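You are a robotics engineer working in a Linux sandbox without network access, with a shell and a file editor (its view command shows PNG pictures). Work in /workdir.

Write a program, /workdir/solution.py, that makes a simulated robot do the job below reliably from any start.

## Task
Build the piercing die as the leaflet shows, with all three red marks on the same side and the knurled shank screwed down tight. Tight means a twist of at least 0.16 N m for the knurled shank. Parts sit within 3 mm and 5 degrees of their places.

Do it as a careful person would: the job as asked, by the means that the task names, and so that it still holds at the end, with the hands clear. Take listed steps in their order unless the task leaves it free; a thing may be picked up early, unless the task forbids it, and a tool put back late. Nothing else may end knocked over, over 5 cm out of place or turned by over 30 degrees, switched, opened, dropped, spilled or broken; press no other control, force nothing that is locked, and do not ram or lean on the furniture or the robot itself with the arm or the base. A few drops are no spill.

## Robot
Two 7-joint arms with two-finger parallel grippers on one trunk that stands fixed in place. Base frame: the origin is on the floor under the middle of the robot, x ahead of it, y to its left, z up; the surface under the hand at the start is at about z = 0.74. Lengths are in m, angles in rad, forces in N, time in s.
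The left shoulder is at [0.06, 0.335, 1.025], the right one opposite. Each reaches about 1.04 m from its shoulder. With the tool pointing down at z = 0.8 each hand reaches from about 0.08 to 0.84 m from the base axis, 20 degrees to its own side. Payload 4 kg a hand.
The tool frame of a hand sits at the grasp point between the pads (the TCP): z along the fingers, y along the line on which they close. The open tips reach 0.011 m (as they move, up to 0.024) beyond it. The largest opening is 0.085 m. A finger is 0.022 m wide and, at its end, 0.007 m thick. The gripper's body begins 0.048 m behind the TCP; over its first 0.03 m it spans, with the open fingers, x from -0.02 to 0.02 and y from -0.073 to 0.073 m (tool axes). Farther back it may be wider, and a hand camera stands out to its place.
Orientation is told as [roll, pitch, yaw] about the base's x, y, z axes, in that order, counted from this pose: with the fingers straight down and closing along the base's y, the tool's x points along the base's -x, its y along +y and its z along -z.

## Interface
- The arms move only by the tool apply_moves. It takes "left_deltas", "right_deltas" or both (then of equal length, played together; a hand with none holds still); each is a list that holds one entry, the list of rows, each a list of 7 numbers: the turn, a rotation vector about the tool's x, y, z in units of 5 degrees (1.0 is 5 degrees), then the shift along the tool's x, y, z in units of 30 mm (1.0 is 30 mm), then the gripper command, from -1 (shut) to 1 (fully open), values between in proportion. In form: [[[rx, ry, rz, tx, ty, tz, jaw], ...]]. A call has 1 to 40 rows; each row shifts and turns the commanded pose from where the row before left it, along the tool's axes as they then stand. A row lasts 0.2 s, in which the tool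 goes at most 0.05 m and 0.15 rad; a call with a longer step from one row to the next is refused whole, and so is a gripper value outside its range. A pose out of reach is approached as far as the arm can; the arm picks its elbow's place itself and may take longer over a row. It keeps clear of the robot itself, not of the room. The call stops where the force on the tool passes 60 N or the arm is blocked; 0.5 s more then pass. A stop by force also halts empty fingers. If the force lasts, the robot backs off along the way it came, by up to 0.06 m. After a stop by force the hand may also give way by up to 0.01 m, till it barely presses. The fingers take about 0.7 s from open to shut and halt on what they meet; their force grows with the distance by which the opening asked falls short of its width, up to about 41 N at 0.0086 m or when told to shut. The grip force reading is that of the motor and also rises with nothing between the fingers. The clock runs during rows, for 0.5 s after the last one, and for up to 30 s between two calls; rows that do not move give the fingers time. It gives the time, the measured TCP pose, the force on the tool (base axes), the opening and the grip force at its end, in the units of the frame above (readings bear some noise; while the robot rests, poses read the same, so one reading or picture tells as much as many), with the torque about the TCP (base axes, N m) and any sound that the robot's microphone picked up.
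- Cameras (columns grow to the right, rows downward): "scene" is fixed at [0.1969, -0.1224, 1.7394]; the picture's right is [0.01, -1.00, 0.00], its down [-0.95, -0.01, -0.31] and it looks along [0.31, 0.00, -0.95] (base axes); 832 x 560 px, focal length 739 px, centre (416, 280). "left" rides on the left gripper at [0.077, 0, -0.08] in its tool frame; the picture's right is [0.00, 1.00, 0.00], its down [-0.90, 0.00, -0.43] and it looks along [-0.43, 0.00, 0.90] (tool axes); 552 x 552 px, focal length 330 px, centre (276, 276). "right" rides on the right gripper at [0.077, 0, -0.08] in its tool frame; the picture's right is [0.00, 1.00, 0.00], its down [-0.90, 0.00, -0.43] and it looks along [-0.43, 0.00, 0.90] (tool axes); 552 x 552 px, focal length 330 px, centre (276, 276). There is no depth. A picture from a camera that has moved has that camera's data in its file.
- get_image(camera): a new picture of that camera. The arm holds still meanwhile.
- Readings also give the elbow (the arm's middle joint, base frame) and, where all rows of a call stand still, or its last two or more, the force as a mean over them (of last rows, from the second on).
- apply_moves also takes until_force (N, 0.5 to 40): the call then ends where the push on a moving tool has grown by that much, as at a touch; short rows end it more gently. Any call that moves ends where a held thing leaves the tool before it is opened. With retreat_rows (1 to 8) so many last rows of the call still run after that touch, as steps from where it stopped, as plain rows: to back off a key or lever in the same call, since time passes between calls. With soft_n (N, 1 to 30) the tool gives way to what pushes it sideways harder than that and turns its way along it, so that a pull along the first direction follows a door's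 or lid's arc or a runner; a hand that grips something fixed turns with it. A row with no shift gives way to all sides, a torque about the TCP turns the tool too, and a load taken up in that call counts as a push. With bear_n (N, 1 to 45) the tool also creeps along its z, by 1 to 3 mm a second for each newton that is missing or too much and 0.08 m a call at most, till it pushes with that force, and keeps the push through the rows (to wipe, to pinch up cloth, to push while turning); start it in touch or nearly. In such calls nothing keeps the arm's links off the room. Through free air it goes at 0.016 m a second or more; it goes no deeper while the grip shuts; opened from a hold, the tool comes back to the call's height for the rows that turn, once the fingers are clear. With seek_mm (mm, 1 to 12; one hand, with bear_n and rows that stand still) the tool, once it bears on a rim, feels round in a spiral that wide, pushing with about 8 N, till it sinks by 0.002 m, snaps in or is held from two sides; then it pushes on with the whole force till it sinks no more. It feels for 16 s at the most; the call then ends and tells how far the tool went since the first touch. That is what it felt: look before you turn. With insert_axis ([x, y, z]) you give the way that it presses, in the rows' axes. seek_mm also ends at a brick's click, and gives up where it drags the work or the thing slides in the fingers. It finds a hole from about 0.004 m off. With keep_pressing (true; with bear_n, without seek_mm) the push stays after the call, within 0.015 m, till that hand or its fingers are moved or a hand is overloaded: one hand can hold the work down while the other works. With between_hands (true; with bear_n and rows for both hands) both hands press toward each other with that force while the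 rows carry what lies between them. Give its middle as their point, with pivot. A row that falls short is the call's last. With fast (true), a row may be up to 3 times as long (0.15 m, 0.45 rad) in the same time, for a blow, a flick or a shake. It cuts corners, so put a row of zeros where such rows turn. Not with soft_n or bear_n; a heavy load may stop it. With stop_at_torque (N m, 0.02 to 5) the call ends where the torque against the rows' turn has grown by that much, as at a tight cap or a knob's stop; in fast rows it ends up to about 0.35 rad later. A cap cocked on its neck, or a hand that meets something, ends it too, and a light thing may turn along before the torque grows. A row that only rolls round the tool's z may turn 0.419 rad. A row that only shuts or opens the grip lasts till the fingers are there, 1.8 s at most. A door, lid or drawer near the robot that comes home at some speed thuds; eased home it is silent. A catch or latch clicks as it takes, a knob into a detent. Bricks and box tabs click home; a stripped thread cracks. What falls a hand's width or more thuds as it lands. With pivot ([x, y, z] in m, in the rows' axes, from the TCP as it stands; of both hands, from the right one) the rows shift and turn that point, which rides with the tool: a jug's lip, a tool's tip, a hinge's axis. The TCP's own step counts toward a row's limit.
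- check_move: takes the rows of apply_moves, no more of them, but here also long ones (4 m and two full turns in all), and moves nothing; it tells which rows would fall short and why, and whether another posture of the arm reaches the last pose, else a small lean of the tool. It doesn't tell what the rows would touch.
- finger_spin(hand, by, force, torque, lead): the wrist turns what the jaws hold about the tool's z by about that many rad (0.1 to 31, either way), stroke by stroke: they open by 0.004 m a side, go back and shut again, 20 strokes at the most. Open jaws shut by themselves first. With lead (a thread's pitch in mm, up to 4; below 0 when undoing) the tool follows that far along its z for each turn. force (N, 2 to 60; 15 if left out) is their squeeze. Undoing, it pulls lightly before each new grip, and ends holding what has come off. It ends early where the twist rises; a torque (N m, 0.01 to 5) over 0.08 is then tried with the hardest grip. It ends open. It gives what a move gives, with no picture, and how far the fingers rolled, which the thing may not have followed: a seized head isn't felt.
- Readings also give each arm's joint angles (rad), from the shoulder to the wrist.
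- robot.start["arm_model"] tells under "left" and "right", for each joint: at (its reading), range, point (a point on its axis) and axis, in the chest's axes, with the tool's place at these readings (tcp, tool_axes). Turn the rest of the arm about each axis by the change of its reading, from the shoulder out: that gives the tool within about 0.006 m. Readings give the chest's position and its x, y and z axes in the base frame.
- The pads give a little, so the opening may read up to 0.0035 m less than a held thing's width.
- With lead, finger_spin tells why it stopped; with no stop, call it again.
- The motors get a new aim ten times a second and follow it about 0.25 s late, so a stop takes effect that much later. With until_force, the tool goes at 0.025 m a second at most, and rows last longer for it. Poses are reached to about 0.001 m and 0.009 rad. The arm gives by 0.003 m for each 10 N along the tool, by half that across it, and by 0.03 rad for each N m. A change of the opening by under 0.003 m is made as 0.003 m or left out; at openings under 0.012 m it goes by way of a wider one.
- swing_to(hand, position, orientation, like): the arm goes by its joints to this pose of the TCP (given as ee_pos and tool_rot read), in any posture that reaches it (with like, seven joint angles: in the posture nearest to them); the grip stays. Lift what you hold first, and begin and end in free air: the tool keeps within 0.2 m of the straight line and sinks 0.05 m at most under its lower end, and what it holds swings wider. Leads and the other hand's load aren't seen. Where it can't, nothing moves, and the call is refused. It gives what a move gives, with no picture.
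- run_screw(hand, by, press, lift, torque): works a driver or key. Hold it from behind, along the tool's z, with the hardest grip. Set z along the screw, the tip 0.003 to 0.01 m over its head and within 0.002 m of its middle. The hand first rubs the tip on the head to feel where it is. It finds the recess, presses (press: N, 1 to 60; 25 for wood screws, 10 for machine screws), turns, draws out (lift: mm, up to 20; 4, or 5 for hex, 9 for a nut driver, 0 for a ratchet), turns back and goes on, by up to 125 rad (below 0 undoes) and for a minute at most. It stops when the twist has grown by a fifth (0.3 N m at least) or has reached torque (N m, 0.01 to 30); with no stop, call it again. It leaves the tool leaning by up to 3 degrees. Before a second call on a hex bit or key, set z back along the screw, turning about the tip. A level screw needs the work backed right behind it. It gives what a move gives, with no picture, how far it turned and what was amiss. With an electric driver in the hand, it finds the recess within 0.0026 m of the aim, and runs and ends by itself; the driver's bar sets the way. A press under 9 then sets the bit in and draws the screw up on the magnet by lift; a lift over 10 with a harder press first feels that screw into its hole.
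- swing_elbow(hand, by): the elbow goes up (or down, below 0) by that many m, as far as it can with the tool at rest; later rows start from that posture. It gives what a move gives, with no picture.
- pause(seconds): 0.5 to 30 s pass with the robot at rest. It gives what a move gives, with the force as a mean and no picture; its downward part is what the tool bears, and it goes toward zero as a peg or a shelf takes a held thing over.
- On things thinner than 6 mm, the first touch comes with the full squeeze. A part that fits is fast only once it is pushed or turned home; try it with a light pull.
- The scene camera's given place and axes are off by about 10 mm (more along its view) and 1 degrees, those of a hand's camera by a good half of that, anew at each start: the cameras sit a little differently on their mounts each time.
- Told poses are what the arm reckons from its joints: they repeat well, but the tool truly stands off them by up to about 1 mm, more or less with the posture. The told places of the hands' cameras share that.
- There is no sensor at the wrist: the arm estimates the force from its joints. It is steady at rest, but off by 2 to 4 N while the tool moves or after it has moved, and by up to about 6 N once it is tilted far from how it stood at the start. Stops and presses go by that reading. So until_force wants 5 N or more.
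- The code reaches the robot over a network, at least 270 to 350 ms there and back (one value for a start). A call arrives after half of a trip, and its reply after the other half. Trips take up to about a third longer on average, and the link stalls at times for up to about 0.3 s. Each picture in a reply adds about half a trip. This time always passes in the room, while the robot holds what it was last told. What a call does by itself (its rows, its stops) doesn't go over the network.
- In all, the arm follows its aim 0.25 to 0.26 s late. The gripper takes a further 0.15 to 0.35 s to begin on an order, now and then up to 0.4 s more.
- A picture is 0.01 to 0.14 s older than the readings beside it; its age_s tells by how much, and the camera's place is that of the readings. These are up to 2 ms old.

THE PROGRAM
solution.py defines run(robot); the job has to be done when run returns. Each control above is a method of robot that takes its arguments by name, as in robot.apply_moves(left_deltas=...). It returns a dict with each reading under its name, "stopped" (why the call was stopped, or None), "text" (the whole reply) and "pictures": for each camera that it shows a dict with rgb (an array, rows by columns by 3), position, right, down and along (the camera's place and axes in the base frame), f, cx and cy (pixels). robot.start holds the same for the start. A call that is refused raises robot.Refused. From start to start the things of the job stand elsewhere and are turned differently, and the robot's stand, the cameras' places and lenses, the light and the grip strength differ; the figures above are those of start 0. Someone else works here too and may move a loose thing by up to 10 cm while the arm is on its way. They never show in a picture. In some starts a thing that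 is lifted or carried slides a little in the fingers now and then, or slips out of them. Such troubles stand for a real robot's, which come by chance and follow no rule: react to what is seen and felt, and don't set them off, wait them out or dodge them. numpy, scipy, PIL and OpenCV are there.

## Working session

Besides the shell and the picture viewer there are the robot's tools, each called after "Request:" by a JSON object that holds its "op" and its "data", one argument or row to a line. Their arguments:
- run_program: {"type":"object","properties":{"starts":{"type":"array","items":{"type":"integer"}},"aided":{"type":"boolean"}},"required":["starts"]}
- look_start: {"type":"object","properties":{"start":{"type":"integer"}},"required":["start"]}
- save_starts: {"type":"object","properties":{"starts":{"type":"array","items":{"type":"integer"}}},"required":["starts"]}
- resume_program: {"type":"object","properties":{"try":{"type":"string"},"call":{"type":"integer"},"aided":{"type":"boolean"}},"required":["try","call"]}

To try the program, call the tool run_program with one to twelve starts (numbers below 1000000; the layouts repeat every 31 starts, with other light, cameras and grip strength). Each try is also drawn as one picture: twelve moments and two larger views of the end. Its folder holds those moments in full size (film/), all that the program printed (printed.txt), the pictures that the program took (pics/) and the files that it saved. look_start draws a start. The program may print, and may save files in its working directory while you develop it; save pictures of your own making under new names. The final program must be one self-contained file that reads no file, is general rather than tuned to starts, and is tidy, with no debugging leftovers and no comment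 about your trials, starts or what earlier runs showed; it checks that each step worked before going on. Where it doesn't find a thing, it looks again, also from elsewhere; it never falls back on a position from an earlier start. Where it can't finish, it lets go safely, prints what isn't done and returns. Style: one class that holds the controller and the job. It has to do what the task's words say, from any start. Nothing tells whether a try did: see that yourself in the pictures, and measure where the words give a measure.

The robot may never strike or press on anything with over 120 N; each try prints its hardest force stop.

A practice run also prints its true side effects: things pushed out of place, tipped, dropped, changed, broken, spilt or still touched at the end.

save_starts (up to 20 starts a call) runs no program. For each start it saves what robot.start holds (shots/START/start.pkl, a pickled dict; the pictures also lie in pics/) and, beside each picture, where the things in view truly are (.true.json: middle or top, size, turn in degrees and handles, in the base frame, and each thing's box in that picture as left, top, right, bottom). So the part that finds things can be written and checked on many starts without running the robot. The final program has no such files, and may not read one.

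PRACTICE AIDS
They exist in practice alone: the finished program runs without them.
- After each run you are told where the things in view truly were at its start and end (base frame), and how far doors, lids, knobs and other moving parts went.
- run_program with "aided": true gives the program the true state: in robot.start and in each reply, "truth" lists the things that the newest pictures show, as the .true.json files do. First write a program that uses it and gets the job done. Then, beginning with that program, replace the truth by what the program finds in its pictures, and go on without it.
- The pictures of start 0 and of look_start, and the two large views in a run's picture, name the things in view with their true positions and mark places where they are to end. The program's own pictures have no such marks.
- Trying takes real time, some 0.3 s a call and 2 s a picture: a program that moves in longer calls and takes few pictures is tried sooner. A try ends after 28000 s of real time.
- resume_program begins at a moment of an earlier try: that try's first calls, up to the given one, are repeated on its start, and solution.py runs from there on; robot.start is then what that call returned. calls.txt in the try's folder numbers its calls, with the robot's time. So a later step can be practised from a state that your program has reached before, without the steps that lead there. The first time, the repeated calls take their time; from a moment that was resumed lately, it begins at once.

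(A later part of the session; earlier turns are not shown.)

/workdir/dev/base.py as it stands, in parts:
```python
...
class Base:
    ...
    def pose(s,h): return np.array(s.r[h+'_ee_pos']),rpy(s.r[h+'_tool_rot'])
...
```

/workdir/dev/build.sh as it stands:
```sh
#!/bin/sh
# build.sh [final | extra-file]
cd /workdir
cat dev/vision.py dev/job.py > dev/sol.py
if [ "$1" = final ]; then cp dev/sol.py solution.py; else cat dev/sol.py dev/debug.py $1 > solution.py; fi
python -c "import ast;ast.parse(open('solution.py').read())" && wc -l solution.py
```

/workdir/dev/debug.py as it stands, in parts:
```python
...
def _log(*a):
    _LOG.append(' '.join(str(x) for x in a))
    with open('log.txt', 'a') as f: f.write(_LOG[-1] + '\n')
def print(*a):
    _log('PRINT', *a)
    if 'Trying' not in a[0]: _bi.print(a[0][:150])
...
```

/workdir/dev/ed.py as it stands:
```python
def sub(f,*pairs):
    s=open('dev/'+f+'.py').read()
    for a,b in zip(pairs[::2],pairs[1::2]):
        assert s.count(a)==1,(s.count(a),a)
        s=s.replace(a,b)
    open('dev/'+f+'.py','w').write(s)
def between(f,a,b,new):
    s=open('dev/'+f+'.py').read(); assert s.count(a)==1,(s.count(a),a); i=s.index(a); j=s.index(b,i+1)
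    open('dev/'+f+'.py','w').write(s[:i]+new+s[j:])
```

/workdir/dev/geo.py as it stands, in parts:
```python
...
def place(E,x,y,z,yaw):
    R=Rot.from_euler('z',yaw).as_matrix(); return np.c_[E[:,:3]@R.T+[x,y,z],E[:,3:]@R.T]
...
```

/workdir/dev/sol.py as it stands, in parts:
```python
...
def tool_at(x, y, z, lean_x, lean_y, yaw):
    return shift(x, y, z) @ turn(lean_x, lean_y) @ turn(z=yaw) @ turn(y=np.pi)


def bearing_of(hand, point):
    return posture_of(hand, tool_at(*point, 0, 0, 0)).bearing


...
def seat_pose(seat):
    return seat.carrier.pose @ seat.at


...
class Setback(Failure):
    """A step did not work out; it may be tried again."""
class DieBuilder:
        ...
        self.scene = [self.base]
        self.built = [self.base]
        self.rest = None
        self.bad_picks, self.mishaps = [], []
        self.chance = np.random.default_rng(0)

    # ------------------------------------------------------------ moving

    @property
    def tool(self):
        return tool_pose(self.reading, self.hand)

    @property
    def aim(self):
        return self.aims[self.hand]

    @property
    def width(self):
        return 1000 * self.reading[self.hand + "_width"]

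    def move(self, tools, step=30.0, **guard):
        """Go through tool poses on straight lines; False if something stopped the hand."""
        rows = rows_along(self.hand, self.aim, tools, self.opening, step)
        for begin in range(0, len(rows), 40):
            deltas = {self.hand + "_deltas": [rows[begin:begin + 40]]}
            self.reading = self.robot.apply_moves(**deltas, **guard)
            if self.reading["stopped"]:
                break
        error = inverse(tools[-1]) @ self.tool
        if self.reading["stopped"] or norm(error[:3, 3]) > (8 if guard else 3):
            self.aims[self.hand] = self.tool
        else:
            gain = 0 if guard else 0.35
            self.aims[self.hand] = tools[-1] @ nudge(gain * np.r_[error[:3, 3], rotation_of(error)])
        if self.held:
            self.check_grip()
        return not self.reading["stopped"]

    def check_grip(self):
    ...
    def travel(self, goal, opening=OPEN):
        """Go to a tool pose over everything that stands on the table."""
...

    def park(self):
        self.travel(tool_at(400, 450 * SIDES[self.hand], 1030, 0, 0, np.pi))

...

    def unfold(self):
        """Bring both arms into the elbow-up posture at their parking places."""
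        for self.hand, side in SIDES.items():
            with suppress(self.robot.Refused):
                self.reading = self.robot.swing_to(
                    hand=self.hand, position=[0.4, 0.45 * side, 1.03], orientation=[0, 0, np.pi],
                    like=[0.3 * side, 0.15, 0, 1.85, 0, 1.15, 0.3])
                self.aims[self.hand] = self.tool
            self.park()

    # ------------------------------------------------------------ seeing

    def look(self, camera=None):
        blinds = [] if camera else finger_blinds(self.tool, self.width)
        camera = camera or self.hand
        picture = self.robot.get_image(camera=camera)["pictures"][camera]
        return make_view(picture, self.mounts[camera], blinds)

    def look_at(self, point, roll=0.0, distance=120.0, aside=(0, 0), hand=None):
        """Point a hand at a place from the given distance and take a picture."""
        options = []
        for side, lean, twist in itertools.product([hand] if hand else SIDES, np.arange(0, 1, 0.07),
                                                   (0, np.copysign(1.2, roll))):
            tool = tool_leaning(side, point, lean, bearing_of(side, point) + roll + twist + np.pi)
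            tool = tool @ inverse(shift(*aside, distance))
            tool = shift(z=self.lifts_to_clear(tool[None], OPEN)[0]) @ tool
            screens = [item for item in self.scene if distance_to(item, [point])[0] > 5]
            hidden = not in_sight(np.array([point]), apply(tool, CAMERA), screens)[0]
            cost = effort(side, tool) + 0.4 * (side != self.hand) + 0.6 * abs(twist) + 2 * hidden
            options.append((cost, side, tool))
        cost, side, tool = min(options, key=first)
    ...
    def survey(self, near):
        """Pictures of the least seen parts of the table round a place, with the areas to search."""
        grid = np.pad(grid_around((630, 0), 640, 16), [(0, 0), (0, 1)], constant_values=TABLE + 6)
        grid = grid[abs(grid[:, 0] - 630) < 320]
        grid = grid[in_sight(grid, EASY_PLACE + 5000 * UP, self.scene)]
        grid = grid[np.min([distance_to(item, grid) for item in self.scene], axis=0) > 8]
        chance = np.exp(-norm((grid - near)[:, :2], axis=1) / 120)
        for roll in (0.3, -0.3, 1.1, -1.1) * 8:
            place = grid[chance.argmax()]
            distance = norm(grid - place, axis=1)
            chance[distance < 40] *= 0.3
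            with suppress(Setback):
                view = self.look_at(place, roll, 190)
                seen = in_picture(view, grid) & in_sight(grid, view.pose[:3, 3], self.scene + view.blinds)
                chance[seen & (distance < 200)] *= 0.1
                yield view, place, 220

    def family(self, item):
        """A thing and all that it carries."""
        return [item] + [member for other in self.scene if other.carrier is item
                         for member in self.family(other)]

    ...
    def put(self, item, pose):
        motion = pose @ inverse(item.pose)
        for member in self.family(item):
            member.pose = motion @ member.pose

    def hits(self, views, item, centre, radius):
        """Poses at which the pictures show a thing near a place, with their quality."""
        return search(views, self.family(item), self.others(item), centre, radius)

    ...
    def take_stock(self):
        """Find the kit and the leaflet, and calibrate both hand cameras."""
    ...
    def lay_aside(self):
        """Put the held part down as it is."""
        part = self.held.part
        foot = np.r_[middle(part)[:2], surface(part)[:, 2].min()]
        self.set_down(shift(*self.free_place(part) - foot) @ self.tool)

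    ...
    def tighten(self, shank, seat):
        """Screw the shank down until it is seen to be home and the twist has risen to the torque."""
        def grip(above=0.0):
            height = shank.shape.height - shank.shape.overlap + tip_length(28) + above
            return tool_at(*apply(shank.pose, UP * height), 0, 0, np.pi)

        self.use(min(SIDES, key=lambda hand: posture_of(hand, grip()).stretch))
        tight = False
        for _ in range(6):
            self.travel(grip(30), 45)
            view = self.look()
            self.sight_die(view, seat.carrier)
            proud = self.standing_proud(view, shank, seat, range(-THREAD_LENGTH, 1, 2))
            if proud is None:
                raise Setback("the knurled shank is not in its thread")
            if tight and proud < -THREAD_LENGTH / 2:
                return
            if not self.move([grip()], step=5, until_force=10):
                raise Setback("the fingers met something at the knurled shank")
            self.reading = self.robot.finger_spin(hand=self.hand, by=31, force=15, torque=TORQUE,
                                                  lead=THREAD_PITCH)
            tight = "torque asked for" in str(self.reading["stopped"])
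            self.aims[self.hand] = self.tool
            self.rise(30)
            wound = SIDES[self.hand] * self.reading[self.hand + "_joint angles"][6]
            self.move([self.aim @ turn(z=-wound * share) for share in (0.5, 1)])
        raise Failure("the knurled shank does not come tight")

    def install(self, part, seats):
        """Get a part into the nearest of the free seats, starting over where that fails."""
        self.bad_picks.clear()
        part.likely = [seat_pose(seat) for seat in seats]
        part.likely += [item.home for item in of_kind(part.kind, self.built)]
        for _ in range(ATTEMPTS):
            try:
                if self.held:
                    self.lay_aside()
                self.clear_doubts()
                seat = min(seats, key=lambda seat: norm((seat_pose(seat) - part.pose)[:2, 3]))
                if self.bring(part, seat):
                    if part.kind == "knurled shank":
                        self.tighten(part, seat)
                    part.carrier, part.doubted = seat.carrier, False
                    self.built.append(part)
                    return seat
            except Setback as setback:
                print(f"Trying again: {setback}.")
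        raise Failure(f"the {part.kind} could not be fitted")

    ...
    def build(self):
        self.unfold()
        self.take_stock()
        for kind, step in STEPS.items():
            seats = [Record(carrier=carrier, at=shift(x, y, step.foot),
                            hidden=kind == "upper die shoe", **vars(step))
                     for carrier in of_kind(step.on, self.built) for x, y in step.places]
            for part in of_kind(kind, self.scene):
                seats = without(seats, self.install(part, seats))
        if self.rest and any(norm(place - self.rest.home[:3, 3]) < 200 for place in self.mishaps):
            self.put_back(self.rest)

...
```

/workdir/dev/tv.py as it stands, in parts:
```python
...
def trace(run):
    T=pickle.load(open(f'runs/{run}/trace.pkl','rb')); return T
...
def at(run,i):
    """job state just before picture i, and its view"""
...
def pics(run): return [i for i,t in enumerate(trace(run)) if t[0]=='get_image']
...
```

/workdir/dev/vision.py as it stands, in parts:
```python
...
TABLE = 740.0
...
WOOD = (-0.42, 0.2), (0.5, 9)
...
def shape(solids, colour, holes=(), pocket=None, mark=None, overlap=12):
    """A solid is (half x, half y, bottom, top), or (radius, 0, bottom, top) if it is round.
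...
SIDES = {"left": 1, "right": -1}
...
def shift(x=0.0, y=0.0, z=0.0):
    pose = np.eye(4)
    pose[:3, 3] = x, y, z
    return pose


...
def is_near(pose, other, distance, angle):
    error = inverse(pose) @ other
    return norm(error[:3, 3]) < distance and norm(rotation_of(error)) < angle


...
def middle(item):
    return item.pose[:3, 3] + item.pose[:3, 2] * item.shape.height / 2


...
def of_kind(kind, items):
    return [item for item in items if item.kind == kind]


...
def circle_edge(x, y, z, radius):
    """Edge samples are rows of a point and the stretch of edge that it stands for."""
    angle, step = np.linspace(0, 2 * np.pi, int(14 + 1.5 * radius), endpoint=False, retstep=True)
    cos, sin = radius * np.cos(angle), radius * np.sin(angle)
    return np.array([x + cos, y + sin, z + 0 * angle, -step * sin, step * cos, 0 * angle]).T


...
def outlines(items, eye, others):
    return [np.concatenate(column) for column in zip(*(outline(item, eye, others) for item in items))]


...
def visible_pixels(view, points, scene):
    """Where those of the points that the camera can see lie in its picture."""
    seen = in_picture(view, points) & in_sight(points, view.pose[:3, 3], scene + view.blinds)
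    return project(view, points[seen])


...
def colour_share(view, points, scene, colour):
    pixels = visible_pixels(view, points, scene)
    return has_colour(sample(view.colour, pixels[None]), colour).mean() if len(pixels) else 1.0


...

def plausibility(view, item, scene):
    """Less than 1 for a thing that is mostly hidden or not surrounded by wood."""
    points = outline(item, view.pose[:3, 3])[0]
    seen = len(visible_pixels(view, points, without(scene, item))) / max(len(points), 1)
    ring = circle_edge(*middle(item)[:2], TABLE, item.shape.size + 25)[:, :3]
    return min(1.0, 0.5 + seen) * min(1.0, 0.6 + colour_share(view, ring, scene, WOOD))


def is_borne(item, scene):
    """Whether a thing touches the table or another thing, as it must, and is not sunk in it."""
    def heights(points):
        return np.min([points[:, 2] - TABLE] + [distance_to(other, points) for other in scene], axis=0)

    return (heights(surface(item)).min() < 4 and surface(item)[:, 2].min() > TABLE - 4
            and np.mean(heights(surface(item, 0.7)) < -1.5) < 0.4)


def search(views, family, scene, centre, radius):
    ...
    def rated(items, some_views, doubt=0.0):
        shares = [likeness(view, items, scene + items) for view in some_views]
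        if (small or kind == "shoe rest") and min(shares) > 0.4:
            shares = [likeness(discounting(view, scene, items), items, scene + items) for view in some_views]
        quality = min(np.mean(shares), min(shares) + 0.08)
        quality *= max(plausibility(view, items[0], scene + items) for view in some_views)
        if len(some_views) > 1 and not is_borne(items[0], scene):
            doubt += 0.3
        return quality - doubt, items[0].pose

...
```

```bash
cd /workdir && cat > dev/t23.py <<'E'
from tv import *
for run in sorted(os.path.basename(r) for a in sys.argv[1:] for r in glob.glob(f'runs/{a}*')):
    if not os.path.exists(f'runs/{run}/trace.pkl'): continue
    T=trace(run)
    for h in SIDES:
        I=[i for i,t in enumerate(T) if i>4 and isinstance(t[2],dict) and h+'_joint angles' in t[2]]
        if not I: continue
        J=np.array([T[i][2][h+'_joint angles'] for i in I]); bad=(J[:,5]<0.05)|(abs(J[:,4])>1.7)|(abs(J[:,2])>1.7)
        if bad.any(): print(run,h,'n',bad.sum(),'from',I[bad.argmax()],'to',I[np.flatnonzero(bad)[-1]],'of',len(T),J[bad.argmax()-1],J[bad.argmax()])
E
python dev/t23.py 013 014 015 016 017 02
```

```text
014_start15 left n 4 from 199 to 203 of 415 [ 0.412  0.707  0.075  1.218 -0.054  1.215 -0.653] [-0.209  1.066 -0.56   2.368  0.309 -1.007  0.616]
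014_start15 right n 4 from 365 to 369 of 415 [-0.194  1.326 -0.96   0.763  0.489  1.302  1.499] [ 0.588  0.787 -0.424  1.827  1.934  1.016  0.745]
014_start16 right n 82 from 295 to 428 of 429 [ 0.522  0.515 -0.194  1.655  0.154  0.707  1.78 ] [ 0.312  0.379 -0.415  2.4   -0.428 -0.34   0.471]
014_start20 left n 91 from 226 to 588 of 589 [ 1.175  0.565  0.675  1.943  0.45   0.188 -1.1  ] [ 1.18   0.689  0.707  1.983  0.415  0.038 -1.134]
014_start20 right n 30 from 203 to 563 of 589 [-0.099  0.147  0.279  1.761 -0.04   1.237  0.389] [ 0.7    1.     0.459  2.395 -2.213  1.464  3.054]
014_start21 right n 8 from 213 to 330 of 645 [ 0.328  0.929 -0.478  0.86   0.38   1.429  1.717] [ 0.417  0.45  -0.094  2.384 -0.061 -0.463  0.087]
015_start13 left n 94 from 373 to 530 of 531 [ 0.548  0.927  0.019  0.815 -0.016  1.332  0.016] [ 0.735  1.037 -0.682  2.126  1.946  1.464 -2.8  ]
015_start13 right n 8 from 301 to 494 of 531 [ 0.349  0.572 -0.229  1.621  0.148  0.967  0.581] [ 1.07   0.719  0.15   2.4    2.208  0.703 -0.044]
015_start16 left n 30 from 218 to 296 of 409 [ 0.557  0.738 -0.792  2.318  1.651  1.021 -2.646] [ 0.604  0.881 -0.73   2.328  1.801  1.07  -2.798]
015_start19 left n 17 from 206 to 404 of 441 [ 0.482  0.492  0.368  1.644 -0.192  1.045 -0.511] [-1.183  1.375 -1.059  2.25  -0.033 -0.016  1.77 ]
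015_start22 left n 192 from 210 to 540 of 541 [ 0.674  0.513 -0.003  1.672  0.     0.956 -0.689] [-0.588  1.286 -0.925  2.346  0.475 -0.391  1.11 ]
015_start22 right n 8 from 356 to 406 of 541 [ 0.464  0.695 -0.106  1.29   0.075  1.166 -0.045] [ 0.829  1.107 -0.817  2.281  1.813  1.681 -3.025]
015_start26 right n 1 from 494 to 494 of 587 [1.272 0.712 0.625 1.74  0.414 0.496 1.276] [-0.38   0.81  -0.909  1.883 -0.394  0.037  1.253]
016_start39 right n 4 from 251 to 255 of 273 [-0.428  1.269  0.005  0.834 -0.501  1.794 -0.232] [-0.218  1.075 -1.162  2.114 -0.466 -0.775  1.253]
016_start61 right n 4 from 233 to 237 of 276 [ 0.272  0.969 -0.223  0.742  0.136  1.381  0.639] [ 0.047  0.518  0.145  2.37   0.056 -0.253 -0.18 ]
017_start33 right n 17 from 103 to 443 of 611 [ 0.534  0.805  0.216  1.342 -0.185  1.011  0.141] [ 0.641  0.995  0.59   1.634 -0.321 -0.297 -0.382]
017_start36 left n 5 from 309 to 316 of 465 [ 0.536  1.112  0.052  0.752 -0.075  1.457  0.967] [ 1.401  0.686  0.78   2.044 -0.188 -0.178 -0.464]
017_start36 right n 4 from 273 to 277 of 465 [ 0.175  0.733 -0.236  1.52   0.202  0.916 -0.15 ] [ 0.417  0.742  0.166  2.258  0.096 -0.759 -0.501]
017_start38 right n 30 from 137 to 175 of 462 [ 0.473  0.857 -0.023  1.175  0.014  1.115  0.002] [ 0.578  1.051 -0.862  2.126  1.918  1.478 -2.679]
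017_start40 left n 5 from 280 to 287 of 437 [ 0.131  1.1    0.18   1.103 -0.81   1.372 -0.824] [-0.311  0.689 -1.077  2.189 -0.724 -0.429  1.222]
017_start40 right n 63 from 209 to 368 of 437 [ 0.421  0.709 -0.003  1.543  0.002  0.894  0.014] [ 1.613  0.709  0.428  2.232 -1.175 -0.34   0.182]
023_start45 left n 13 from 302 to 368 of 572 [ 0.693  0.628  0.099  1.464 -0.068  1.051 -0.634] [ 1.644  1.182  0.887  2.407 -0.185 -0.798 -1.021]
023_start45 right n 4 from 258 to 262 of 572 [ 0.426  0.88  -0.077  0.831  0.058  1.435 -0.021] [-0.757  1.213 -1.204  2.34  -0.145 -0.154  1.6  ]
023_start46 left n 4 from 534 to 538 of 591 [ 0.796  0.962  0.878  0.96  -0.684  1.471  0.363] [ 1.602  0.929  0.478  2.218 -1.234 -0.604 -0.093]
023_start46 right n 31 from 471 to 590 of 591 [ 0.518  0.888 -0.091  0.897  0.068  1.288 -0.023] [ 0.834  0.981 -0.571  2.222  1.888  1.407 -2.953]
023_start49 left n 94 from 211 to 579 of 580 [ 0.08   0.955 -0.283  1.405 -0.431  0.693  1.611] [-0.012  0.796 -0.223  2.395 -1.758  0.899  0.075]
023_start49 right n 88 from 278 to 579 of 580 [ 0.222  0.354 -0.391  1.991  0.305  0.489  1.625] [ 1.599  0.99   0.445  2.365 -1.086 -0.759 -0.36 ]
023_start50 left n 11 from 208 to 300 of 420 [ 0.853  0.314  0.644  2.04  -0.384  0.599 -1.511] [-1.276  1.372 -1.038  2.32   0.407  0.     1.393]
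023_start55 left n 5 from 245 to 249 of 433 [ 0.003  0.831 -0.904  1.646  0.433  0.36   0.412] [ 0.119  0.789 -0.532  2.321  0.415 -0.398  0.464]
023_start55 right n 6 from 314 to 364 of 433 [ 1.325  0.51   0.731  2.065  0.7    0.187 -1.408] [ 1.36   0.667  0.817  2.108  0.668  0.007 -1.461]
```

```bash
cd /workdir && cat > dev/t23.py <<'E'
from tv import *
D=[]
for run in sorted(os.path.basename(r) for a in sys.argv[1:] for r in glob.glob(f'runs/{a}*')):
    if not os.path.exists(f'runs/{run}/trace.pkl'): continue
    T=trace(run)
    for h,s in SIDES.items():
        I=[i for i,t in enumerate(T) if i>4 and isinstance(t[2],dict) and h+'_joint angles' in t[2] and norm(np.subtract(t[2][h+'_ee_pos'],(.4,.45*s,1.03)))<.01]
        if not I: continue
        J=np.array([T[i][2][h+'_joint angles'] for i in I]); d=abs(J-[0.3 * s, 0.15, 0, 1.85, 0, 1.15, 0.3]).max(1); D+=list(np.unique(d.round(1))); bad=d>1.2
        if bad.any(): print(run,h,'n',bad.sum(),'from',I[bad.argmax()],'to',I[np.flatnonzero(bad)[-1]],'of',len(T),J[bad.argmax()])
print(np.unique(D,return_counts=True))
E
python dev/t23.py 009 01 02
```

```text
010_start2 left n 5 from 411 to 421 of 422 [ 0.618  0.251  1.201  1.773 -0.243  1.281  0.644]
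010_start9 left n 47 from 506 to 603 of 604 [-1.319  0.503 -1.447  1.723  0.508  1.375 -0.216]
010_start9 right n 10 from 493 to 506 of 604 [-1.292  0.415 -1.318  1.724  0.412  1.328 -0.112]
014_start16 right n 45 from 305 to 428 of 429 [ 0.632  0.26   1.227  1.778  2.887 -1.281 -2.489]
014_start20 left n 139 from 310 to 588 of 589 [-1.243  0.353 -1.194  1.724  0.335  1.295 -0.026]
014_start20 right n 90 from 218 to 462 of 589 [ 0.733  0.632  1.77   1.782 -0.618  1.515  1.121]
015_start13 left n 90 from 386 to 530 of 531 [-1.216  0.941 -1.915  1.724  0.883  1.747 -0.682]
015_start16 left n 27 from 256 to 296 of 409 [-1.286  0.754 -1.73   1.721  0.745  1.567 -0.499]
015_start19 left n 20 from 272 to 316 of 441 [ 0.684  0.304  1.335  1.78  -0.307  1.299  0.724]
015_start22 left n 133 from 274 to 540 of 541 [-1.241  0.876 -1.859  1.728 -2.302 -1.686  2.506]
017_start33 right n 38 from 368 to 610 of 611 [ 0.709  0.332  1.393  1.775 -0.337  1.323  0.757]
017_start40 right n 38 from 260 to 368 of 437 [-1.218  0.925 -1.906  1.724  0.871  1.744 -0.682]
023_start45 left n 97 from 387 to 571 of 572 [-1.271  0.387 -1.267  1.724  0.379  1.314 -0.072]
023_start46 left n 50 from 376 to 531 of 591 [ 0.665  0.267  1.274  1.78  -0.264  1.288  0.672]
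023_start46 right n 27 from 531 to 590 of 591 [-1.274  0.803 -1.785  1.721  0.78   1.616 -0.557]
023_start49 left n 83 from 442 to 579 of 580 [-1.216  0.939 -1.913  1.724  0.881  1.745 -0.682]
023_start49 right n 40 from 427 to 579 of 580 [-1.3    0.454 -1.374  1.717  0.456  1.354 -0.154]
023_start50 left n 10 from 262 to 278 of 420 [-1.035  0.246 -0.86   1.724  0.195  1.26   0.133]
(array([0.1, 0.2, 0.3, 0.4, 0.5, 0.6, 0.7, 0.8, 0.9, 1. , 1.1, 1.2, 1.3,
       1.4, 1.5, 1.6, 1.7, 1.8, 1.9, 2.6, 2.8, 2.9]), array([38, 45, 54, 67, 36, 14, 10,  8,  4,  8,  1,  2,  4,  2,  2,  4,  2,
        3,  3,  1,  3,  3]))
```

```bash
cd /workdir && cat > dev/x5.py <<'E'
def _main(j):
    r = j.robot; h = 'left'; s = 1
    _log(r.start[h + '_joint angles'])
    try:
        x = r.swing_to(hand=h, position=[0.4, 0.45 * s, 1.03], orientation=[0, 0, np.pi], like=[0.3 * s, 0.15, 0, 1.85, 0, 1.15, 0.3])
        _log(x[h + '_joint angles'], x['t'] - r.start['t'])
    except r.Refused as e: _log('refused', e)
E
sh dev/build.sh dev/x5.py; sed -n 272,276p runs/015_start22/calls.txt
```

```text
1821 solution.py
272 658.0 s check_move
273 658.5 s check_move
274 664.7 s apply_moves
275 671.2 s apply_moves
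276 671.6 s get_image
```

Request:
{"op": "resume_program", "data": {
  "try": "015_start22",
  "call": 274
}}

```text
start 22: the program ran to its end; ended at 679 s after 1 calls; force stops 0; side effects: none; picture: runs/024_start22/film.png
truly, at the start (base frame, m): guide pillar middle [0.607, 0.277, 0.806], turned -92.0 degrees; die spring middle [0.601, 0.145, 0.789], turned -92.0 degrees; guide bush middle [0.539, 0.28, 0.774], turned -92.0 degrees; guide pillar middle [0.604, 0.217, 0.806], turned -92.0 degrees; die spring middle [0.533, 0.148, 0.789], turned -92.0 degrees; guide bush middle [0.536, 0.212, 0.774], turned -92.0 degrees; die block middle [0.63, -0.224, 0.774], turned -101.0 degrees; die insert middle [0.698, -0.222, 0.774], turned -101.0 degrees; piercing punch middle [0.745, -0.231, 0.77], turned -101.0 degrees; die insert middle [0.689, -0.269, 0.774], turned -101.0 degrees; piercing punch middle [0.736, -0.278, 0.77], turned -101.0 degrees; die insert middle [0.68, -0.316, 0.774], turned -101.0 degrees; piercing punch middle [0.727, -0.325, 0.77], turned -101.0 degrees; upper die shoe middle [0.743, -0.022, 0.77], turned -86.0 degrees; knurled shank middle [0.509, -0.247, 0.769], turned -27.0 degrees; punch board middle [0.669, -0.288, 0.752], turned -101.0 degrees
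truly, at the end (base frame, m): guide pillar middle [0.58, -0.117, 0.808], turned -136.0 degrees; die spring middle [0.58, 0.016, 0.797], turned -105.0 degrees; guide bush middle [0.58, -0.117, 0.842], turned -135.0 degrees; guide pillar middle [0.58, 0.016, 0.808], turned -105.0 degrees; die spring middle [0.58, -0.117, 0.797], turned -105.0 degrees; guide bush middle [0.58, 0.015, 0.842], turned -57.0 degrees; die block middle [0.58, -0.05, 0.772], turned -90.0 degrees; die insert middle [0.588, -0.065, 0.772], turned -74.0 degrees; piercing punch middle [0.745, -0.231, 0.77], turned -101.0 degrees; die insert middle [0.563, -0.05, 0.772], turned -105.0 degrees; piercing punch middle [0.736, -0.278, 0.77], turned -101.0 degrees; piercing punch middle [0.727, -0.325, 0.77], turned -101.0 degrees; upper die shoe middle [0.58, -0.051, 0.836], turned -90.0 degrees; knurled shank middle [0.509, -0.247, 0.769], turned -27.0 degrees; pillar board middle [0.57, 0.209, 0.75], turned -92.0 degrees; punch board middle [0.669, -0.288, 0.752], turned -101.0 degrees
```

```bash
cd /workdir && cat runs/024_start22/log.txt | cut -c1-400
```

```text
[-1.241, 0.876, -1.859, 1.728, -2.302, -1.686, 2.506]
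   #1 t679 swing_to {'hand': 'left', 'position': [0.4, 0.45, 1.03], 'orientation': [0, 0, 3.141592653589793], 'like': [0.3, 0.15, 0, 1.85, 0, 1.15, 0.3]} right [0.3996, -0.449, 1.03] F [-0.5, 0.4, 0.8] w 0.0848 
[-0.072, 0.145, 0.318, 1.761, -0.049, 1.239, 0.403] 14.099999999999909
END t 664.7 cpu 1
```

```bash
cd /workdir && cat > dev/e.py <<'E'
from ed import *
between('job','''    def park(self):''','''    # ------------------------------------------------------------ seeing''','''    def unfold(self):
        """Swing the arm into its elbow-up posture at the parking place."""
        side = SIDES[self.hand]
        with suppress(self.robot.Refused):
            self.reading = self.robot.swing_to(
                hand=self.hand, position=(parked(self.hand)[:3, 3] / 1000).tolist(),
                orientation=[0, 0, np.pi], like=[0.3 * side, 0.15, 0, 1.85, 0, 1.15, 0.3])
            self.aims[self.hand] = self.tool

    def is_contorted(self):
        _, _, upper_arm_roll, _, forearm_roll, wrist_bend, _ = self.joints
        return wrist_bend < 0.1 or max(abs(upper_arm_roll), abs(forearm_roll)) > 1.15

    def park(self):
        with suppress(Setback):
            self.travel(parked(self.hand))
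        if not is_near(self.tool, parked(self.hand), 60, np.inf):
            raise Setback("the arm cannot be parked")
        if self.is_contorted():
            self.unfold()

    def use(self, hand):
        """Get an arm ready to work: empty, in a good posture and with the other one parked."""
        if self.held:
            self.lay_aside()
        if hand != self.hand or self.is_contorted():
            self.park()
            self.hand = hand

''')
sub('job',
'''def bearing_of(hand, point):''','''def parked(hand):
    return tool_at(400, 450 * SIDES[hand], 1030, 0, 0, np.pi)


def bearing_of(hand, point):''',
'''    def move(self, tools, step=30.0, **guard):''','''    @property
    def joints(self):
        return self.reading[self.hand + "_joint angles"]

    def move(self, tools, step=30.0, **guard):''',
'''self.reading[self.hand + "_joint angles"][6]''','''self.joints[6]''',
'''            try:
                if self.held:
                    self.lay_aside()
''','''            try:
                self.use(self.hand)
''',
'''            with suppress(Setback):
                if self.held:
                    self.lay_aside()
''','''            with suppress(Setback):
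                self.use(self.hand)
''',
'''        self.unfold()
        self.take_stock()
''','''        for self.hand in SIDES:
            self.unfold()
            self.park()
        self.take_stock()
''',
'''        motion = pose @ inverse(item.pose)
        for member in self.family(item):
''','''        """Move a thing with all that it carries; what is built moves as one body."""
        motion = pose @ inverse(item.pose)
        for member in self.built if any(item is part for part in self.built) else self.family(item):
''',
'''                    part.carrier, part.doubted = seat.carrier, False
''','''                    if part.kind == "upper die shoe":  # the bushes will centre it
                        part.pose = seat_pose(seat)
                    part.carrier, part.doubted = seat.carrier, False
''')
between('vision','def plausibility(','def is_borne(','''def plausibility(view, items, scene):
    """Less than 1 for things that are mostly hidden or not surrounded by wood."""
    points = outlines(items, view.pose[:3, 3], items)[0]
    seen = len(visible_pixels(view, points, scene)) / max(len(points), 1)
    ring = circle_edge(*middle(items[0])[:2], TABLE, items[0].shape.size + 25)[:, :3]
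    return min(1.0, 0.5 + seen) * min(1.0, 0.6 + colour_share(view, ring, scene + items, WOOD))


''')
sub('vision','plausibility(view, items[0], scene + items)','plausibility(view, items, scene)')
E
python dev/e.py && sh dev/build.sh && cat > dev/t22.py <<'E'
from tv import *
for run,i in (('023_start45',493),('023_start46',416),('023_start46',310),('023_start46',335)):
    P=pics(run); k=P.index(i); j,v0=at(run,P[k-1]); j,v1=at(run,i); b=j.base
    u=of_kind('upper die shoe',j.scene)[0]; m=b.pose@shift(z=86)@inverse(u.pose)
    for f in j.family(u): f.pose=m@f.pose
    t=time.time(); print(run,[(round(q,2),p[:2,3].round()) for q,p in j.hits([v0,v1],b,middle(b),120)[:4]],[t['centre'] for t in v1.truth if t['name']==b.kind],time.time()-t)
for run in sorted(os.path.basename(r) for a in ('013','016') for r in glob.glob(f'runs/{a}*')):
    T=trace(run); n=0
    for i,t in enumerate(T):
        if t[3]:
            J=t[3]['reading'][t[3]['hand']+'_joint angles']; n+=J[5]<.1 or max(abs(J[2]),abs(J[4]))>1.15
    print(n,end=' ')
E
python dev/t22.py
```

```text
1836 solution.py
023_start45 [(np.float64(0.94), array([609., -52.])), (np.float64(0.89), array([609., -53.])), (np.float64(0.79), array([609., -52.])), (np.float64(0.77), array([609., -52.]))] [[0.608, -0.051, 0.754]] 8.446697235107422
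023_start46 [(np.float64(0.86), array([610.,  32.])), (np.float64(0.82), array([610.,  32.])), (np.float64(0.75), array([610.,  32.])), (np.float64(0.72), array([610.,  32.]))] [[0.61, 0.031, 0.754]] 8.258205652236938
023_start46 [(np.float64(0.91), array([632.,  20.])), (np.float64(0.89), array([631.,  19.])), (np.float64(0.82), array([632.,  20.])), (np.float64(0.79), array([631.,  19.]))] [[0.632, 0.017, 0.754]] 7.196152448654175
023_start46 [(np.float64(0.91), array([633.,  32.])), (np.float64(0.9), array([632.,  31.])), (np.float64(0.81), array([633.,  32.])), (np.float64(0.81), array([632.,  31.]))] [[0.633, 0.03, 0.754]] 7.244063138961792
0 0 0 0 0 0 0 0 2 0 0 0 0 1 
```

```bash
cd /workdir; ls; ls dev; cat dev/build.sh; wc -l dev/vision.py dev/job.py dev/debug.py solution.py; ls runs | tail -20
```

```text
dev
pics
runs
shots
solution.py
start0
a.png
b.png
ba.pkl
ba.py
base.py
base2.py
build.sh
calls.py
col.py
crop.py
debug.py
drops.py
e.py
ed.py
ev.sh
fit.py
geo.py
good.pkl
job.py
job_v1.py
job_v2.py
job_v3.py
job_v4.py
lg.sh
m0.png
m1.png
m2.png
m3.png
m4.png
m5.png
mkres.py
mont.py
mount0_left.pkl
mount0_right.pkl
moved.py
o1
o2
parts0.py
raw.py
show.py
side.py
slides.py
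sol.py
stats.py
t1.py
t10.py
t11.py
t12.py
t13.py
t14.py
t15.py
t16.py
t17.py
t18.py
t19.py
t2.py
t20.py
t21.py
t22.py
t23.py
t3.py
t4.py
t5.py
t6.py
t7.py
t8.py
t9.py
tr.py
tv.py
vision.py
vision_v1.py
vision_v2.py
vision_v3.py
vision_v4.py
x1.py
x2.py
x3.py
x4.py
x5.py
x6.py
xr.py
#!/bin/sh
# build.sh [final | extra-file]
cd /workdir
cat dev/vision.py dev/job.py > dev/sol.py
if [ "$1" = final ]; then cp dev/sol.py solution.py; else cat dev/sol.py dev/debug.py $1 > solution.py; fi
python -c "import ast;ast.parse(open('solution.py').read())" && wc -l solution.py
   730 dev/vision.py
  1013 dev/job.py
    93 dev/debug.py
  1836 solution.py
  3672 total
017_start35
017_start36
017_start38
017_start40
017_start41
018_start33
019_start48
020_start48
021_start33
021_start42
021_start43
021_start44
022_start33
023_start45
023_start46
023_start49
023_start50
023_start51
023_start55
024_start22
```

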